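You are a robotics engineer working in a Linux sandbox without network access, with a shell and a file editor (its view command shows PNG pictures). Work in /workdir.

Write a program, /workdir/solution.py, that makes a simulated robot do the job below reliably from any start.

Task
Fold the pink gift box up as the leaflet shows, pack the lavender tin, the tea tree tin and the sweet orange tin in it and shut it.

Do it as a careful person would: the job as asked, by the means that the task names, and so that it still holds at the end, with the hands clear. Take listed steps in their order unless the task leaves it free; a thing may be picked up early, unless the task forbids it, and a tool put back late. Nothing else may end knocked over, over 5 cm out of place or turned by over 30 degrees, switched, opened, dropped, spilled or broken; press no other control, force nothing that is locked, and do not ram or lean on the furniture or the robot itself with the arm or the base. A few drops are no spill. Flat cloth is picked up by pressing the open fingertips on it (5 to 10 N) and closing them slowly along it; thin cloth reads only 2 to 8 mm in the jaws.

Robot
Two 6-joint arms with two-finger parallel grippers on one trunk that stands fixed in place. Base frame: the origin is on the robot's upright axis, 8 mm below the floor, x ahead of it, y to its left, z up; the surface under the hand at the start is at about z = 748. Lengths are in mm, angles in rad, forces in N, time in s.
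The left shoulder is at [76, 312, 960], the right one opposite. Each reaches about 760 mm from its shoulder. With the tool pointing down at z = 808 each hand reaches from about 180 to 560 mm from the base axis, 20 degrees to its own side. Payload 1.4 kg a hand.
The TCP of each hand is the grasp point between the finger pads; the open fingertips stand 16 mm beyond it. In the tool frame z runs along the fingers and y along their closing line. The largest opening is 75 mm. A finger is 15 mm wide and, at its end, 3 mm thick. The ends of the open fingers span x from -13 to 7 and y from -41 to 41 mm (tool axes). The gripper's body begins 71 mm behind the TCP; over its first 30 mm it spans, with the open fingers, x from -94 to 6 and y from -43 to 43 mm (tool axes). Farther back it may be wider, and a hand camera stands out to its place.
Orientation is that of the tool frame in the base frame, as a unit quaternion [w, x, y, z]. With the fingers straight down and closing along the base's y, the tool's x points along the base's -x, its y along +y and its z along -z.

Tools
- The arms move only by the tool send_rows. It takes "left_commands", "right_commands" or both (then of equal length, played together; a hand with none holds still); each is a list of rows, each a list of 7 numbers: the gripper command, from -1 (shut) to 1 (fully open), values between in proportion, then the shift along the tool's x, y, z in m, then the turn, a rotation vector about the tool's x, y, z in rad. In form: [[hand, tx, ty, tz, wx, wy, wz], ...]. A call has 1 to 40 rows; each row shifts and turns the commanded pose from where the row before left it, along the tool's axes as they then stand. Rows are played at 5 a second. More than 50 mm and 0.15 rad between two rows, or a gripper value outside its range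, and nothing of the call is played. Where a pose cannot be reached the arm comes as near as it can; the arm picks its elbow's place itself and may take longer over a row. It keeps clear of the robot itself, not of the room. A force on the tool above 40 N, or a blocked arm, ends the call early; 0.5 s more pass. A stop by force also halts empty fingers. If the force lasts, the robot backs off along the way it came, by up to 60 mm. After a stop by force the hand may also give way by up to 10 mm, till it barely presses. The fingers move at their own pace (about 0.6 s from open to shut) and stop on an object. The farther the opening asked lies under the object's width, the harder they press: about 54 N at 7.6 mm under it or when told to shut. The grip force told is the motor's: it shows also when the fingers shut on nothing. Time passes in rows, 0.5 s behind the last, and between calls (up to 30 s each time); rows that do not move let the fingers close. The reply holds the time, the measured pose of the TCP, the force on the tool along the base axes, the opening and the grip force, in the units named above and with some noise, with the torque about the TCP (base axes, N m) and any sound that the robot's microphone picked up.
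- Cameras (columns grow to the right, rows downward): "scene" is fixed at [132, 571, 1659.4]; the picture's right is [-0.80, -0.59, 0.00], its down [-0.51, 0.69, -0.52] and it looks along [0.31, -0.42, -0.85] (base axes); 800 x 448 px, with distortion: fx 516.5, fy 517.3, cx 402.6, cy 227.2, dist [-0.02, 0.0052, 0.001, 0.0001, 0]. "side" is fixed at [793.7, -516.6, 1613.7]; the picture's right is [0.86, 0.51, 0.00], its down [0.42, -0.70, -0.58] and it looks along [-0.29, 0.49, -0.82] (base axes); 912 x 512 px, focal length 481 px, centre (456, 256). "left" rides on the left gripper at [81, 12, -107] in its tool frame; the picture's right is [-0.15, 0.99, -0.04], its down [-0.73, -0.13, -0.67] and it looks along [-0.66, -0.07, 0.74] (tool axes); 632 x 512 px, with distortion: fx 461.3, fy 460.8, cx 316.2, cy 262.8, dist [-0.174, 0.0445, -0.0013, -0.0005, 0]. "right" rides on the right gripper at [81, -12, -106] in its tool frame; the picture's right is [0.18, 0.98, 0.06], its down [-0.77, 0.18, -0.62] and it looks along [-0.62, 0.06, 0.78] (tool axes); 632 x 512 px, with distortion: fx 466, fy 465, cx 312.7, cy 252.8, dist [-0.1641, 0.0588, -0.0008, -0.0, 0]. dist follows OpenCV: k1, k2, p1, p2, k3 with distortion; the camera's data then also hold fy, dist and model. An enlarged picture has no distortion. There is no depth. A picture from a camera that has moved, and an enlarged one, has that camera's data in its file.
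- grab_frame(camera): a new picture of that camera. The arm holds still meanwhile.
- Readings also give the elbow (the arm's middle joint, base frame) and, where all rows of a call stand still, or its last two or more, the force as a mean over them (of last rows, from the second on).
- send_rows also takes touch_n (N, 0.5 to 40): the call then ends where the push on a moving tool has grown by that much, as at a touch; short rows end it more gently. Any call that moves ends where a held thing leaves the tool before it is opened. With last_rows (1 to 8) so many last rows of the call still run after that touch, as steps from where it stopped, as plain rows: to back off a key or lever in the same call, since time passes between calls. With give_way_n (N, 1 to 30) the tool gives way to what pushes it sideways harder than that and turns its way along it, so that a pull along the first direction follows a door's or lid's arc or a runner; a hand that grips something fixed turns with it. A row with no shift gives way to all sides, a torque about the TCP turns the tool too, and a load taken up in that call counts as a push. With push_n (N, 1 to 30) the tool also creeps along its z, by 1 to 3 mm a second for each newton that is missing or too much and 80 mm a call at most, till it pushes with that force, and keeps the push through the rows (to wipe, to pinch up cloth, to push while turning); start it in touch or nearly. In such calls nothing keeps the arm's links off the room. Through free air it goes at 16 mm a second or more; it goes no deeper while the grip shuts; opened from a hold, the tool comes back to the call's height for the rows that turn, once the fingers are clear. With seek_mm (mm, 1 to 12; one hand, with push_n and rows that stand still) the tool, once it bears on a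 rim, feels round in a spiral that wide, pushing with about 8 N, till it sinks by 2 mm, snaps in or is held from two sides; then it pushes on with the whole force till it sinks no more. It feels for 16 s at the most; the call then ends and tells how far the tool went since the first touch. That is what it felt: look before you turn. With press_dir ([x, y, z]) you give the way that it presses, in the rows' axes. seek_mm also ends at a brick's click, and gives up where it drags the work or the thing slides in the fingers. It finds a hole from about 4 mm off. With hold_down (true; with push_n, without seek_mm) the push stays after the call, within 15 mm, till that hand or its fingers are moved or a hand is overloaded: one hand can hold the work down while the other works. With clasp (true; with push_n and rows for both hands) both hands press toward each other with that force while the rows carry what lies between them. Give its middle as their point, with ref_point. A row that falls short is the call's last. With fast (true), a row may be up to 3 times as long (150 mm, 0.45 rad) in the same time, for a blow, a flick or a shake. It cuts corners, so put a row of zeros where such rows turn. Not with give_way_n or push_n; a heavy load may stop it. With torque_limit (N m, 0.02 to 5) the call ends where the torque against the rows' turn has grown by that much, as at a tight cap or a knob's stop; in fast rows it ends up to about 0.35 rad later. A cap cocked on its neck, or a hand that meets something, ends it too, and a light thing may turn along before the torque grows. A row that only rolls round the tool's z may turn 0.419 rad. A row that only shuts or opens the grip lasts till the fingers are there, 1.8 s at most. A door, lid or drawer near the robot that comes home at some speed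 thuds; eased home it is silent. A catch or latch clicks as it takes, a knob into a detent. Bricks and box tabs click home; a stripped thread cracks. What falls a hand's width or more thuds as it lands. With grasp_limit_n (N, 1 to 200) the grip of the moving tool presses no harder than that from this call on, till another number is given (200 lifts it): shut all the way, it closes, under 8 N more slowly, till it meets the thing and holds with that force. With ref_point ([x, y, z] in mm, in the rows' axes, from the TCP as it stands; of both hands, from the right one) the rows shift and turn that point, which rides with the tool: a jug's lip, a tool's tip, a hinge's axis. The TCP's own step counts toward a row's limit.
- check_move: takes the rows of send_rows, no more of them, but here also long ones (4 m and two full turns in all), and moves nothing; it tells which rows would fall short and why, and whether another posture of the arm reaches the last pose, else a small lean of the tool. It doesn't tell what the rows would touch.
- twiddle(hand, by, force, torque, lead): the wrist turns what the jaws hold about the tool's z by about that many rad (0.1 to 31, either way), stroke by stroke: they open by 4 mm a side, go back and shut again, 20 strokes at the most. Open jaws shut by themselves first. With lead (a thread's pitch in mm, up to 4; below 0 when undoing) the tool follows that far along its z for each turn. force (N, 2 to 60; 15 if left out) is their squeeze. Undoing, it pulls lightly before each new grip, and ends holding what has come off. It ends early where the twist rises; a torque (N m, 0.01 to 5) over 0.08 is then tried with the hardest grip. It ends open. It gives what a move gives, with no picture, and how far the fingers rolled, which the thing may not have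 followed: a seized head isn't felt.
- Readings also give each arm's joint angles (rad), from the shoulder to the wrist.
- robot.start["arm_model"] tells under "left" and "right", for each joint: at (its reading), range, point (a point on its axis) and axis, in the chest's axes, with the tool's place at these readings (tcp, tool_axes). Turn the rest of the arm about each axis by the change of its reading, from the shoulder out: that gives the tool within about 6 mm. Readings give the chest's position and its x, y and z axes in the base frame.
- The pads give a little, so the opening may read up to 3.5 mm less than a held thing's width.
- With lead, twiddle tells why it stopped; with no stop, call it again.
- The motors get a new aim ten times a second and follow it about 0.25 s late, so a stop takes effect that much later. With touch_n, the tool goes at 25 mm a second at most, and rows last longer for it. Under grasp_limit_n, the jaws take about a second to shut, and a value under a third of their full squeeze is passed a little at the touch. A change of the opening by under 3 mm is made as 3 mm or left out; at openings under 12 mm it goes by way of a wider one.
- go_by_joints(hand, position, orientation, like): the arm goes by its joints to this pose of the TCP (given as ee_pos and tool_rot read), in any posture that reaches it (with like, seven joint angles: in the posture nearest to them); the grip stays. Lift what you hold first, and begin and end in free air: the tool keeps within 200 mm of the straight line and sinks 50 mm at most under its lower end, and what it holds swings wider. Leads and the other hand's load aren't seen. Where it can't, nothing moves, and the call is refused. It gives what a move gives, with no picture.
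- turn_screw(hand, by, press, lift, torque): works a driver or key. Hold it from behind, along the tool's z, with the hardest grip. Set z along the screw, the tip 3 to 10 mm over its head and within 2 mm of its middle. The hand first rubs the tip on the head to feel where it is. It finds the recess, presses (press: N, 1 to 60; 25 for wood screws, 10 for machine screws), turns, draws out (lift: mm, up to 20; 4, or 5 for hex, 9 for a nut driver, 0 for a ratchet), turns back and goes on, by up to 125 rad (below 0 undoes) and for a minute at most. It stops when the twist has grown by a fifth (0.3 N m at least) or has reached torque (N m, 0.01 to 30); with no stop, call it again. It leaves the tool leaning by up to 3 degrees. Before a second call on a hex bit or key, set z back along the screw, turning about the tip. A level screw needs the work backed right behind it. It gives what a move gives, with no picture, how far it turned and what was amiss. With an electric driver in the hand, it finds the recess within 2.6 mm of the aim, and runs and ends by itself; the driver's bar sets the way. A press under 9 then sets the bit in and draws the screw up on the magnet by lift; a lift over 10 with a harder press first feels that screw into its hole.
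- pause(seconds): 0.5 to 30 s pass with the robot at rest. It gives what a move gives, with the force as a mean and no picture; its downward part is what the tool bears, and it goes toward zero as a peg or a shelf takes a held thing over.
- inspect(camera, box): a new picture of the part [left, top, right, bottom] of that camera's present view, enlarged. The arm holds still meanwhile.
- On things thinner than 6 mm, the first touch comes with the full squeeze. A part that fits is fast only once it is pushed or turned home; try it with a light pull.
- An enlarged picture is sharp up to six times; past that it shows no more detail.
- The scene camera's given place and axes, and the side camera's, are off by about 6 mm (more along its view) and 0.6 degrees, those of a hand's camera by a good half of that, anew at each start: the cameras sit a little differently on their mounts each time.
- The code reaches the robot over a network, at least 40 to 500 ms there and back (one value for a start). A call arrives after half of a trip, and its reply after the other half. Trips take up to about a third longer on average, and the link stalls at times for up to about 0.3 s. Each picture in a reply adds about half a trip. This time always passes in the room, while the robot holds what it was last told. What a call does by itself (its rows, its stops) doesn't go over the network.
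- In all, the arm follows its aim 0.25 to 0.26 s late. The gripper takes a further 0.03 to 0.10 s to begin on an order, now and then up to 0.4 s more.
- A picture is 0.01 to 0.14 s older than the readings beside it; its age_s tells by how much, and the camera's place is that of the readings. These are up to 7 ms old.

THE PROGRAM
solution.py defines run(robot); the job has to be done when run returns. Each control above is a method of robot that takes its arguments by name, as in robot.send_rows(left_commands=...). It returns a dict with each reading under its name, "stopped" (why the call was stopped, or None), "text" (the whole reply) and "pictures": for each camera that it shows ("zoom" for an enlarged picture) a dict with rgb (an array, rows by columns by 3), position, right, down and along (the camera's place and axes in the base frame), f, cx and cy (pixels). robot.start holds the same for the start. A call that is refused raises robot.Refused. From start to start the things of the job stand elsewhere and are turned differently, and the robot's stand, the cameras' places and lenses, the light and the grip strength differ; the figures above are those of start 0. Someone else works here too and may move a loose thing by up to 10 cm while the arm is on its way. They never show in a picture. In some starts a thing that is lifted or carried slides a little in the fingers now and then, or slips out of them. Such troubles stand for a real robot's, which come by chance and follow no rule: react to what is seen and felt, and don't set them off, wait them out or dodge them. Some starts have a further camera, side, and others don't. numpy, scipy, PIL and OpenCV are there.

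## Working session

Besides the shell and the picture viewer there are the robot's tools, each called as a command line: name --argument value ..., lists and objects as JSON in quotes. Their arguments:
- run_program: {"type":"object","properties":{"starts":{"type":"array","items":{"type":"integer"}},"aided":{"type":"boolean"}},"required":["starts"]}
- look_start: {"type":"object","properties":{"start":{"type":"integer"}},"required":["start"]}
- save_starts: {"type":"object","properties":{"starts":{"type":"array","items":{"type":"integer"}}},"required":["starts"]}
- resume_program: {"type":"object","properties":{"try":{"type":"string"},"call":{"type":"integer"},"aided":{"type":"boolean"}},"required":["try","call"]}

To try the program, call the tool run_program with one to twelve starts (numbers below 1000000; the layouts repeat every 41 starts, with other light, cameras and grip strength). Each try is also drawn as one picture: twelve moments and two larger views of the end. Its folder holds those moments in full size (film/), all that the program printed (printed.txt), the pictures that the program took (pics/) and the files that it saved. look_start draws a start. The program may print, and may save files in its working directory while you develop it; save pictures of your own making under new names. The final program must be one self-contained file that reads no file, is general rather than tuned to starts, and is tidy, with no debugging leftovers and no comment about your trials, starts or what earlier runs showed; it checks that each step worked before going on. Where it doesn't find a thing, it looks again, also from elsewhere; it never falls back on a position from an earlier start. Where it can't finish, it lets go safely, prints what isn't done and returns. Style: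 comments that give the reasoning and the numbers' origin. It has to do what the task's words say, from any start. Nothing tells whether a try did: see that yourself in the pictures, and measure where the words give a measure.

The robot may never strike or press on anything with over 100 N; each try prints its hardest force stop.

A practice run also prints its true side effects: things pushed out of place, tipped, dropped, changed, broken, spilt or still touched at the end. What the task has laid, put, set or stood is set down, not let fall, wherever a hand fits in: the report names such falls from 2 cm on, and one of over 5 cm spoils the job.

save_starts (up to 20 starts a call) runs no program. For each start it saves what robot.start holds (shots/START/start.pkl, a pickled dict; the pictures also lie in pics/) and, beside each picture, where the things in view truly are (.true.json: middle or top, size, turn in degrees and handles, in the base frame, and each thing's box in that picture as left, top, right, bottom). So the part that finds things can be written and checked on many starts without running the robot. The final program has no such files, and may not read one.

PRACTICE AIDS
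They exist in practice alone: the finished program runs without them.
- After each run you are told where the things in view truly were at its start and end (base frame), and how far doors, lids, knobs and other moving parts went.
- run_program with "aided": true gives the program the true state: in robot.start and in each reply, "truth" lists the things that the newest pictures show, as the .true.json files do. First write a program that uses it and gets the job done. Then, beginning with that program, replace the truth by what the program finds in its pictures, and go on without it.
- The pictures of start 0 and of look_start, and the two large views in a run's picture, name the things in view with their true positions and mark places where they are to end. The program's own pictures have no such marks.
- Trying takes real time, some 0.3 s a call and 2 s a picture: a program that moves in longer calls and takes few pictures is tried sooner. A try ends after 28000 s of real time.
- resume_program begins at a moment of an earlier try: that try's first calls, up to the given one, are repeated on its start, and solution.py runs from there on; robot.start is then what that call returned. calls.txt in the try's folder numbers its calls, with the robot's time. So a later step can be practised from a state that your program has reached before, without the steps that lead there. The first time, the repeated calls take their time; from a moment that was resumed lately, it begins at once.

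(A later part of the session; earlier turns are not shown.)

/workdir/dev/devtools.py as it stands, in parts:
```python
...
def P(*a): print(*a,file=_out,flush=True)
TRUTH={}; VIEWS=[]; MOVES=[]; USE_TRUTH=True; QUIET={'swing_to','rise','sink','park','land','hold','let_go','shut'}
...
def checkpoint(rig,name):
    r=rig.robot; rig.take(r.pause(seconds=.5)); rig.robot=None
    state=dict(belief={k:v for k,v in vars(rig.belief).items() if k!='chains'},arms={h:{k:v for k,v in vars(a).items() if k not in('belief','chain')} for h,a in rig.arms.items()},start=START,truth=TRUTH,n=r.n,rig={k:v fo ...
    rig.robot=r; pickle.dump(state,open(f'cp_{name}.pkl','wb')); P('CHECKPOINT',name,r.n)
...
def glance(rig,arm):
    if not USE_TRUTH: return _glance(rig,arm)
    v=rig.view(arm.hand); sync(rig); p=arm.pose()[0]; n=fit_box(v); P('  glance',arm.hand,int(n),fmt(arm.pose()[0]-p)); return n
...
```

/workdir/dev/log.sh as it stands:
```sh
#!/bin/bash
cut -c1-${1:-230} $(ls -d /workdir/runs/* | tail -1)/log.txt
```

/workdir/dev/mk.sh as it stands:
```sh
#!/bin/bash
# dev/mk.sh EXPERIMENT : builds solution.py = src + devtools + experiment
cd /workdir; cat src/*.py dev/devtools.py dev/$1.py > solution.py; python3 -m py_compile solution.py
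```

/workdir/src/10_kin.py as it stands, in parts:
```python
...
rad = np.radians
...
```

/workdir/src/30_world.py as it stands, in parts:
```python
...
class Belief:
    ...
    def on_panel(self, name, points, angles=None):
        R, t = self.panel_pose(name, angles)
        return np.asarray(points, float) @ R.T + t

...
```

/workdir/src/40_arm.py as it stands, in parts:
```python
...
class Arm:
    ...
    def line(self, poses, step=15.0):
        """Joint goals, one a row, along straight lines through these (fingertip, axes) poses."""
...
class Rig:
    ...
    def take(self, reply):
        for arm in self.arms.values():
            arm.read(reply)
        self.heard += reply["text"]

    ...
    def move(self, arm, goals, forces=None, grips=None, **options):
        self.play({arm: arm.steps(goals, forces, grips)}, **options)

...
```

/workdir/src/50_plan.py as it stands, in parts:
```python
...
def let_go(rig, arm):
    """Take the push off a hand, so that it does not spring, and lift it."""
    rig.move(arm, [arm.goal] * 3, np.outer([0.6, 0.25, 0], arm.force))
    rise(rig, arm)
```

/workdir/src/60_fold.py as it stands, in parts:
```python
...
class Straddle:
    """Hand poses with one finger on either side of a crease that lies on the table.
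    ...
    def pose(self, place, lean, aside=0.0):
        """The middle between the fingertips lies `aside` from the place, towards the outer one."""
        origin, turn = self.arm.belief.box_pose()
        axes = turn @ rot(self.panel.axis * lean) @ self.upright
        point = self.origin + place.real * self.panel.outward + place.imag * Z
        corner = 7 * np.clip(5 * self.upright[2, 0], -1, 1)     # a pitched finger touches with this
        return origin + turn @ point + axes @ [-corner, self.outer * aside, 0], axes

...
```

```bash
cd /workdir && dev/log.sh 220 | grep -v "glance\|,-24"
```

```text
519  l 55,-58,17 err -0.5,-0.4,3.9 F 0.0,0.0,0.0 open 8.7 23.5 box=[367, -168, 751],171,t0 front=90 top=69 inner=111 s+=90 s-=90 fe+=90 fe-=90 be+=88 be-=83
      [90.0, 69.4, 110.7]
521  l 55,-57,17 err -0.7,0.7,4.5 F 0.0,0.0,-8.0 open 8.7 24.1 
      [90.0, 69.4, 110.6]
523  l 55,-57,17 err -0.0,-0.1,4.0 F 0.0,0.0,0.0 open 8.7 24.2 
      [90.0, 69.4, 110.6]
525  l 56,-56,17 err 0.1,1.5,4.5 F 0.0,0.0,-8.0 open 8.7 24.0 top=70
      [90.0, 69.5, 110.6]
527  r 3.2,19,4.0 err 1.2,-2.5,0.7 F 0.0,0.0,0.0 inner=110
529  r -45,-40,13 err -0.4,4.4,-1.2 F 0.0,0.0,0.0 box=[368, -168, 751],172,t0 be-=84
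531  r -45,-45,10 err 0.4,3.6,-4.1 F -0.0,-3.0,0.0 box=[370, -166, 751],172,t0
      [90.0, 70.5, 109.6]
532  r -45,-45,10 err 0.4,3.6,-4.1 F -0.0,-3.0,0.0 
all last):
  File "solution.py", line 1325, in run
    try: experiment(rig)
         ~~~~~~~~~~^^^^^
  File "solution.py", line 1375, in experiment
    rig.move(R,R.line([(b.on_panel('floor',[-45,-49,14]),ax)],8),-f*B[:,1]); A()
    ~~~~~~~~^^^^^^^^^^^^^^^^^^^^^^^^^^^^^^^^^^^^^^^^^^^^^^^^^^^^^^^^^^^^^^^
  File "solution.py", line 723, in move
    self.play({arm: arm.steps(goals, forces, grips)}, **options)
    ~~~~~~~~~^^^^^^^^^^^^^^^^^^^^^^^^^^^^^^^^^^^^^^^^^^^^^^^^^^^
  File "solution.py", line 1279, in play
    try: _play(rig,moves,**kw)
         ~~~~~^^^^^^^^^^^^^^^^
  File "solution.py", line 702, in play
    raise Failed(verdict)
<run_path>.Failed: right hand would fall short: row 1 (row 1: the arm would meet the other arm; short by 9.0 mm and 0.035 rad; no clear posture reaches the last pose from here; it does with the tool turned by [0.087, 0.1

532 627s == end box=[370, -166, 751],172,t0 front=90 top=70 inner=110 s+=90 s-=90 fe+=90 fe-=90 be+=88 be-=84
```

```bash
cd /workdir
cat > dev/e23.py <<'E'
RESUME='/workdir/runs/060_start3/cp_squeezed.pkl'
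def A(): P('     ',[TRUTH[k]['now'] for k in('front','top','inner')])
def experiment(rig):
    b=rig.belief; arm=rig.left; R=rig.right
    h=Straddle(arm,'front',55,1); h=h if h.pose(0j,0)[1][:,0]@arm.pose()[1][:,0]>0 else Straddle(arm,'front',55,-1)
    rig.move(arm,[arm.goal]*2,np.zeros(3),20.0,grasp_limit_n=200); A()
    for L,f in ((8,0),(13,1),(16,2),(18,3),(20,4),(22,5),(24,6),(20,6),(18,6),(22,6),(18,3),(12,0)):
        g=arm.line([h.pose(-7.5+14j,rad(L),10)],6)
        rig.move(arm,np.r_[g,g[-1:],g[-1:]],-f*Z); A()
    rig.take(rig.robot.pause(seconds=5)); A()
    checkpoint(rig,'held')
E
dev/mk.sh e23
```

```text
(no output)
```

resume_program --try "060_start3" --call 517 --aided true

```text
start 3: the program ran to its end; ended at 617 s after 4 calls; force stops 0; side effects: gift box is still touched; gift box front is still touched; gift box inner is still touched; picture: runs/063_start3/film.png
truly, at the start (base frame, mm): pink gift box middle [377.0, -166.0, 751.0], turned 171.0 degrees; lavender tin middle [368.0, 188.0, 763.0], turned 4.0 degrees; pink gift box inside top [376.0, -168.0, 752.0], turned 171.0 degrees; tea tree tin middle [371.0, 263.0, 763.0], turned -170.0 degrees; sweet orange tin middle [359.0, 119.0, 763.0], turned 153.0 degrees; tin tray middle [370.0, 193.0, 755.0], turned -16.0 degrees; pink gift box right side middle [258.0, -147.0, 751.0], turned to 0.0 degrees (shut 90.0, open 0.0); pink gift box right front ear middle [272.0, -61.0, 751.0], turned to -0.0 degrees (shut 90.0, open 0.0); pink gift box front wall middle [390.0, -81.0, 751.0], turned to -0.0 degrees (shut 90.0, open 0.0); pink gift box wall top middle [395.0, -54.0, 751.0], turned to -0.0 degrees (shut 90.0, open 0.0); pink gift box inner wall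 middle [399.0, -28.0, 751.0], turned to -0.0 degrees (shut 90.0, open 0.0); pink gift box right back ear middle [244.0, -231.0, 751.0], turned to 0.0 degrees (shut 90.0, open 0.0); pink gift box back wall middle [363.0, -251.0, 751.0], turned to -0.0 degrees (shut 90.0, open 0.0); pink gift box left side middle [496.0, -185.0, 751.0], turned to 0.0 degrees (shut 90.0, open 0.0); pink gift box left front ear middle [510.0, -99.0, 751.0], turned to -0.0 degrees (shut 90.0, open 0.0); pink gift box right lid wing middle [241.0, -315.0, 751.0], turned to 0.0 degrees (shut 90.0, open 0.0)
truly, at the end (base frame, mm): pink gift box middle [367.0, -168.0, 751.0], turned 171.0 degrees; lavender tin middle [368.0, 188.0, 763.0], turned 4.0 degrees; pink gift box inside top [367.0, -170.0, 752.0], turned 171.0 degrees; tea tree tin middle [371.0, 263.0, 763.0], turned -170.0 degrees; sweet orange tin middle [359.0, 119.0, 763.0], turned 153.0 degrees; pink gift box right front ear middle [310.0, -100.0, 775.0], turned to 89.5 degrees (shut 90.0, open 0.0); pink gift box inner wall middle [375.0, -118.0, 778.0], turned to 93.1 degrees (shut 90.0, open 0.0); pink gift box front wall middle [377.0, -107.0, 775.0], turned to 88.7 degrees (shut 90.0, open 0.0); pink gift box wall top middle [376.0, -109.0, 800.0], turned to 74.7 degrees (shut 90.0, open 0.0); pink gift box back wall middle [354.0, -253.0, 751.0], turned to 0.0 degrees (shut 90.0, open 0.0); pink gift box right side middle [272.0, -153.0, 775.0], turned to 90.2 degrees (shut 90.0, open 0.0); pink gift box right back ear middle [289.0, -216.0, 775.0], turned to 87.8 degrees (shut 90.0, open 0.0); pink gift box left back ear middle [426.0, -239.0, 775.0], turned to 83.4 degrees (shut 90.0, open 0.0); pink gift box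 left side middle [462.0, -183.0, 775.0], turned to 90.1 degrees (shut 90.0, open 0.0); pink gift box lid middle [341.0, -332.0, 751.0], turned to 0.0 degrees (shut 90.0, open 0.0); pink gift box right lid wing middle [233.0, -318.0, 751.0], turned to 0.0 degrees (shut 90.0, open 0.0)
truly, parts that move: pink gift box right side turns from 90 (shut) to 0 (open) degrees: 0 at the start, 0 to 90.2 on the way, 90.2 at the end; pink gift box right front ear turns from 90 (shut) to 0 (open) degrees: -0 at the start, -0 to 89.6 on the way, 89.5 at the end; pink gift box front wall turns from 90 (shut) to 0 (open) degrees: -0 at the start, -0 to 90 on the way, 88.7 at the end; pink gift box wall top turns from 90 (shut) to 0 (open) degrees: -0 at the start, -0 to 74.7 on the way, 74.7 at the end; pink gift box inner wall turns from 90 (shut) to 0 (open) degrees: -0 at the start, -0 to 110.7 on the way, 93.1 at the end; pink gift box right back ear turns from 90 (shut) to 0 (open) degrees: 0 at the start, 0 to 87.8 on the way, 87.8 at the end; pink gift box back wall turns from 90 (shut) to 0 (open) degrees: -0 at the start, -0 to -0 on the way, 0 at the end; pink gift box left side turns from 90 (shut) to 0 (open) degrees: 0 at the start, 0 to 90.1 on the way, 90.1 at the end
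```

```bash
cd /workdir && dev/log.sh 220 | grep -v "glance\|,-24"
```

```text
519  l 54,-54,17 err -1.4,3.1,4.0 F 0.0,0.0,0.0 open 19.8 0.9 box=[367, -168, 751],171,t0 front=88 top=70 inner=94 s+=90 s-=90 fe+=90 fe-=90 be+=88 be-=83
      [88.4, 69.8, 94.2]
521  l 53,-57,16 err -1.6,7.0,1.1 F 0.0,0.0,0.0 open 20.1 1.4 front=89 top=75 inner=93
      [88.7, 74.7, 93.1]
Traceback (most recent call last):
  File "solution.py", line 1325, in run
    try: experiment(rig)
         ~~~~~~~~~~^^^^^
  File "solution.py", line 1371, in experiment
    g=arm.line([h.pose(-7.5+14j,rad(L),10)],6)
  File "solution.py", line 632, in line
    raise Failed(f"the {self.hand} hand cannot reach along its way")
<run_path>.Failed: the left hand cannot reach along its way

521 617s == end box=[367, -168, 751],171,t0 front=89 top=75 inner=93 s+=90 s-=90 fe+=90 fe-=90 be+=88 be-=83
```

```bash
cd /workdir
cat > dev/e23.py <<'E'
RESUME='/workdir/runs/060_start3/cp_squeezed.pkl'
def A(): P('     ',[TRUTH[k]['now'] for k in('front','top','inner')])
def experiment(rig):
    b=rig.belief; arm=rig.left; R=rig.right
    tip,axes=arm.pose()
    for f,dz in ((12,0),(18,1),(22,3),(25,6),(27,9),(27,12),(10,12)):
        rig.move(arm,arm.line([(tip-dz*Z,axes)]*2),-f*Z); A()
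    tip=b.on_panel('floor',[55,-57.5,53])
    rig.move(arm,[arm.goal],np.zeros(3),20.0,grasp_limit_n=200); A()
    rig.move(arm,arm.line([(tip+10*Z,axes)])); A()
    rig.move(arm,[arm.goal],None,0.0); A()
    for f in (3,8,14,20,26):
        rig.move(arm,arm.line([(tip-2*Z,axes)],6),-f*Z); A()
    let_go(rig,arm); let_go(rig,rig.right); rig.take(rig.robot.pause(seconds=20)); glance(rig,rig.right)
    checkpoint(rig,'front')
E
dev/mk.sh e23
```

```text
(no output)
```

resume_program --try "060_start3" --call 517 --aided true

```text
start 3: the program ran to its end; ended at 658 s after 41 calls; force stops 0; side effects: none; picture: runs/064_start3/film.png
truly, at the start (base frame, mm): pink gift box middle [377.0, -166.0, 751.0], turned 171.0 degrees; lavender tin middle [368.0, 188.0, 763.0], turned 4.0 degrees; pink gift box inside top [376.0, -168.0, 752.0], turned 171.0 degrees; tea tree tin middle [371.0, 263.0, 763.0], turned -170.0 degrees; sweet orange tin middle [359.0, 119.0, 763.0], turned 153.0 degrees; tin tray middle [370.0, 193.0, 755.0], turned -16.0 degrees; pink gift box right side middle [258.0, -147.0, 751.0], turned to 0.0 degrees (shut 90.0, open 0.0); pink gift box right front ear middle [272.0, -61.0, 751.0], turned to -0.0 degrees (shut 90.0, open 0.0); pink gift box front wall middle [390.0, -81.0, 751.0], turned to -0.0 degrees (shut 90.0, open 0.0); pink gift box wall top middle [395.0, -54.0, 751.0], turned to -0.0 degrees (shut 90.0, open 0.0); pink gift box inner wall middle [399.0, -28.0, 751.0], turned to -0.0 degrees (shut 90.0, open 0.0); pink gift box right back ear middle [244.0, -231.0, 751.0], turned to 0.0 degrees (shut 90.0, open 0.0); pink gift box back wall middle [363.0, -251.0, 751.0], turned to -0.0 degrees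 (shut 90.0, open 0.0); pink gift box left side middle [496.0, -185.0, 751.0], turned to 0.0 degrees (shut 90.0, open 0.0); pink gift box left front ear middle [510.0, -99.0, 751.0], turned to -0.0 degrees (shut 90.0, open 0.0); pink gift box right lid wing middle [241.0, -315.0, 751.0], turned to 0.0 degrees (shut 90.0, open 0.0)
truly, at the end (base frame, mm): pink gift box middle [367.0, -168.0, 751.0], turned 171.0 degrees; lavender tin middle [368.0, 188.0, 763.0], turned 4.0 degrees; pink gift box inside top [367.0, -169.0, 753.0], turned 171.0 degrees; tea tree tin middle [371.0, 263.0, 763.0], turned -170.0 degrees; sweet orange tin middle [359.0, 119.0, 763.0], turned 153.0 degrees; pink gift box wall top middle [376.0, -110.0, 800.0], turned to 80.3 degrees (shut 90.0, open 0.0); pink gift box right front ear middle [310.0, -100.0, 775.0], turned to 89.6 degrees (shut 90.0, open 0.0); pink gift box inner wall middle [376.0, -114.0, 777.0], turned to 98.7 degrees (shut 90.0, open 0.0); pink gift box front wall middle [377.0, -107.0, 775.0], turned to 89.5 degrees (shut 90.0, open 0.0); pink gift box right back ear middle [289.0, -215.0, 775.0], turned to 87.8 degrees (shut 90.0, open 0.0); pink gift box right side middle [272.0, -153.0, 775.0], turned to 90.2 degrees (shut 90.0, open 0.0); pink gift box left back ear middle [427.0, -239.0, 775.0], turned to 83.4 degrees (shut 90.0, open 0.0); pink gift box back wall middle [354.0, -252.0, 751.0], turned to -0.0 degrees (shut 90.0, open 0.0); pink gift box left side middle [462.0, -182.0, 775.0], turned to 90.1 degrees (shut 90.0, open 0.0); pink gift box lid middle [342.0, -332.0, 751.0], turned to 0.0 degrees (shut 90.0, open 0.0); pink gift box right lid wing middle [233.0, -318.0, 751.0], turned to 0.0 degrees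 (shut 90.0, open 0.0)
truly, parts that move: pink gift box right side turns from 90 (shut) to 0 (open) degrees: 0 at the start, 0 to 90.2 on the way, 90.2 at the end; pink gift box right front ear turns from 90 (shut) to 0 (open) degrees: -0 at the start, -0 to 89.6 on the way, 89.6 at the end; pink gift box front wall turns from 90 (shut) to 0 (open) degrees: -0 at the start, -0 to 90 on the way, 89.5 at the end; pink gift box wall top turns from 90 (shut) to 0 (open) degrees: -0 at the start, -0 to 80.9 on the way, 80.3 at the end; pink gift box inner wall turns from 90 (shut) to 0 (open) degrees: -0 at the start, -0 to 110.7 on the way, 98.7 at the end; pink gift box right back ear turns from 90 (shut) to 0 (open) degrees: 0 at the start, 0 to 87.8 on the way, 87.8 at the end; pink gift box back wall turns from 90 (shut) to 0 (open) degrees: -0 at the start, -0 to -0 on the way, -0 at the end; pink gift box left side turns from 90 (shut) to 0 (open) degrees: 0 at the start, 0 to 90.1 on the way, 90.1 at the end
```

```bash
cd /workdir && dev/log.sh 220 | grep -v "glance\|,-24"
```

```text
519  l 54,-57,17 err -1.5,0.1,0.5 F 0.0,0.0,-12 open 8.7 24.1 box=[367, -168, 751],171,t0 front=90 top=70 inner=110 s+=90 s-=90 fe+=90 fe-=90 be+=88 be-=83
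      [90.0, 69.6, 110.5]
521  l 54,-56,18 err -1.4,1.0,1.6 F 0.0,0.0,-18 open 8.7 24.2 
      [90.0, 70.0, 110.0]
523  l 55,-56,16 err -0.6,0.6,2.5 F 0.0,0.0,-22 open 8.7 24.3 top=75 inner=106
      [89.8, 74.7, 105.6]
   !! 525 ['heard: click, click']
525  l 56,-57,15 err 0.1,0.3,3.6 F 0.0,0.0,-25 open 9.1 24.5 top=81 inner=100
      [89.6, 80.8, 99.7]
527  l 57,-58,7.9 err 1.0,-1.0,-0.0 F 0.0,0.0,-27 open 9.1 26.2 
      [89.6, 80.9, 99.6]
529  l 57,-58,4.6 err 0.9,-1.0,-0.3 F 0.0,0.0,-27 open 9.1 26.1 
      [89.7, 80.9, 99.6]
531  l 55,-57,7.5 err -0.8,0.3,2.5 F 0.0,0.0,-10 open 8.7 24.4 
      [89.7, 80.9, 99.6]
533  l 57,-58,2.4 err 1.5,-1.1,-2.6 F 0.0,0.0,0.0 open 19.8 0.0 top=80 inner=99
      [89.5, 80.2, 98.8]
535  l 56,-58,61 err 0.7,-0.1,-1.8 F 0.0,0.0,0.0 open 19.8 0.0 
      [89.5, 80.2, 98.8]
537  l 55,-57,64 err -0.2,1.0,0.8 F 0.0,0.0,0.0 
      [89.5, 80.2, 98.8]
539  l 56,-59,50 err 0.5,-1.3,-0.8 F 0.0,0.0,-3.0 
      [89.5, 80.3, 98.7]
541  l 55,-59,50 err -0.2,-1.5,-0.7 F 0.0,0.0,-8.0 
      [89.5, 80.3, 98.7]
543  l 55,-58,51 err 0.4,-0.7,-0.3 F 0.0,0.0,-14 
      [89.5, 80.3, 98.7]
545  l 55,-58,51 err 0.3,-0.1,0.1 F 0.0,0.0,-20 
      [89.5, 80.3, 98.7]
547  l 57,-58,50 err 1.8,-0.5,-0.9 F 0.0,0.0,-26 
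      [89.5, 80.3, 98.7]
CHECKPOINT front 558
558 658s == end box=[367, -168, 751],171,t0 front=90 top=80 inner=99 s+=90 s-=90 fe+=90 fe-=90 be+=88 be-=83
```

```bash
cd /workdir
cat dev/tops.py; ls pics | head -30
```

```text
import sys; sys.path.insert(0,'/workdir/dev')
from util import *
ims=[]
for s in range(20):
    st=start(s); T=truth(s); b=T['pink gift box']
    cam='side' if 'side' in st['pictures'] else 'scene'
    im=rectify(st['pictures'][cam],np.array([0,0,b['centre'][2]]),-np.pi/2,(-500,700),(50,900),0.33).copy()
    for x in (200,400,600): cv2.line(im,(0,int((900-x)*.33)),(400,int((900-x)*.33)),(255,255,0),1)
    for y in (300,-300): cv2.circle(im,(int((500-y)*.33),int(840*.33)),int(490*.33),(0,255,255),1)
    cv2.putText(im,f'{s} {cam}',(3,14),0,.5,(255,255,255),2); ims.append(im)
Image.fromarray(np.vstack([np.hstack(ims[i:i+4]) for i in range(0,20,4)])).save('pics/w.png')
f0.png
f0_0.png
f0_1.png
f1.png
f11_0.png
f11_1.png
f2.png
f3.png
f8_0.png
f8_1.png
fit0.pkl
fit11.pkl
fit8.pkl
m0.png
m1.png
mosaic.npy
mosaic.png
w.png
```

```bash
cd /workdir && ls src dev && wc -l src/*
```

```text
dev:
cal0.py
cal1.py
cal2.py
coll.py
coll2.py
devtools.py
e1.py
e10.py
e11.py
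e12.py
e13.py
e14.py
e15.py
e16.py
e17.py
e18.py
e19.py
e2.py
e20.py
e21.py
e22.py
e23.py
e3.py
e4.py
e5.py
e6.py
e7.py
e8.py
e9.py
ed.py
fing0.py
fing1.py
fing2.py
fit0.py
lib0.py
log.sh
mk.sh
mosaic.py
off.py
old_edges.txt
old_fold.py
old_fold2.py
old_front57.py
p1.py
p2.py
p3.py
show.py
tips.py
tops.py
util.py

src:
10_kin.py
20_box.py
30_world.py
35_edges.py
40_arm.py
45_look.py
50_plan.py
60_fold.py
65_push.py
70_front.py
  125 src/10_kin.py
  104 src/20_box.py
  192 src/30_world.py
  127 src/35_edges.py
  184 src/40_arm.py
    5 src/45_look.py
  217 src/50_plan.py
  109 src/60_fold.py
   99 src/65_push.py
   67 src/70_front.py
 1229 total
```

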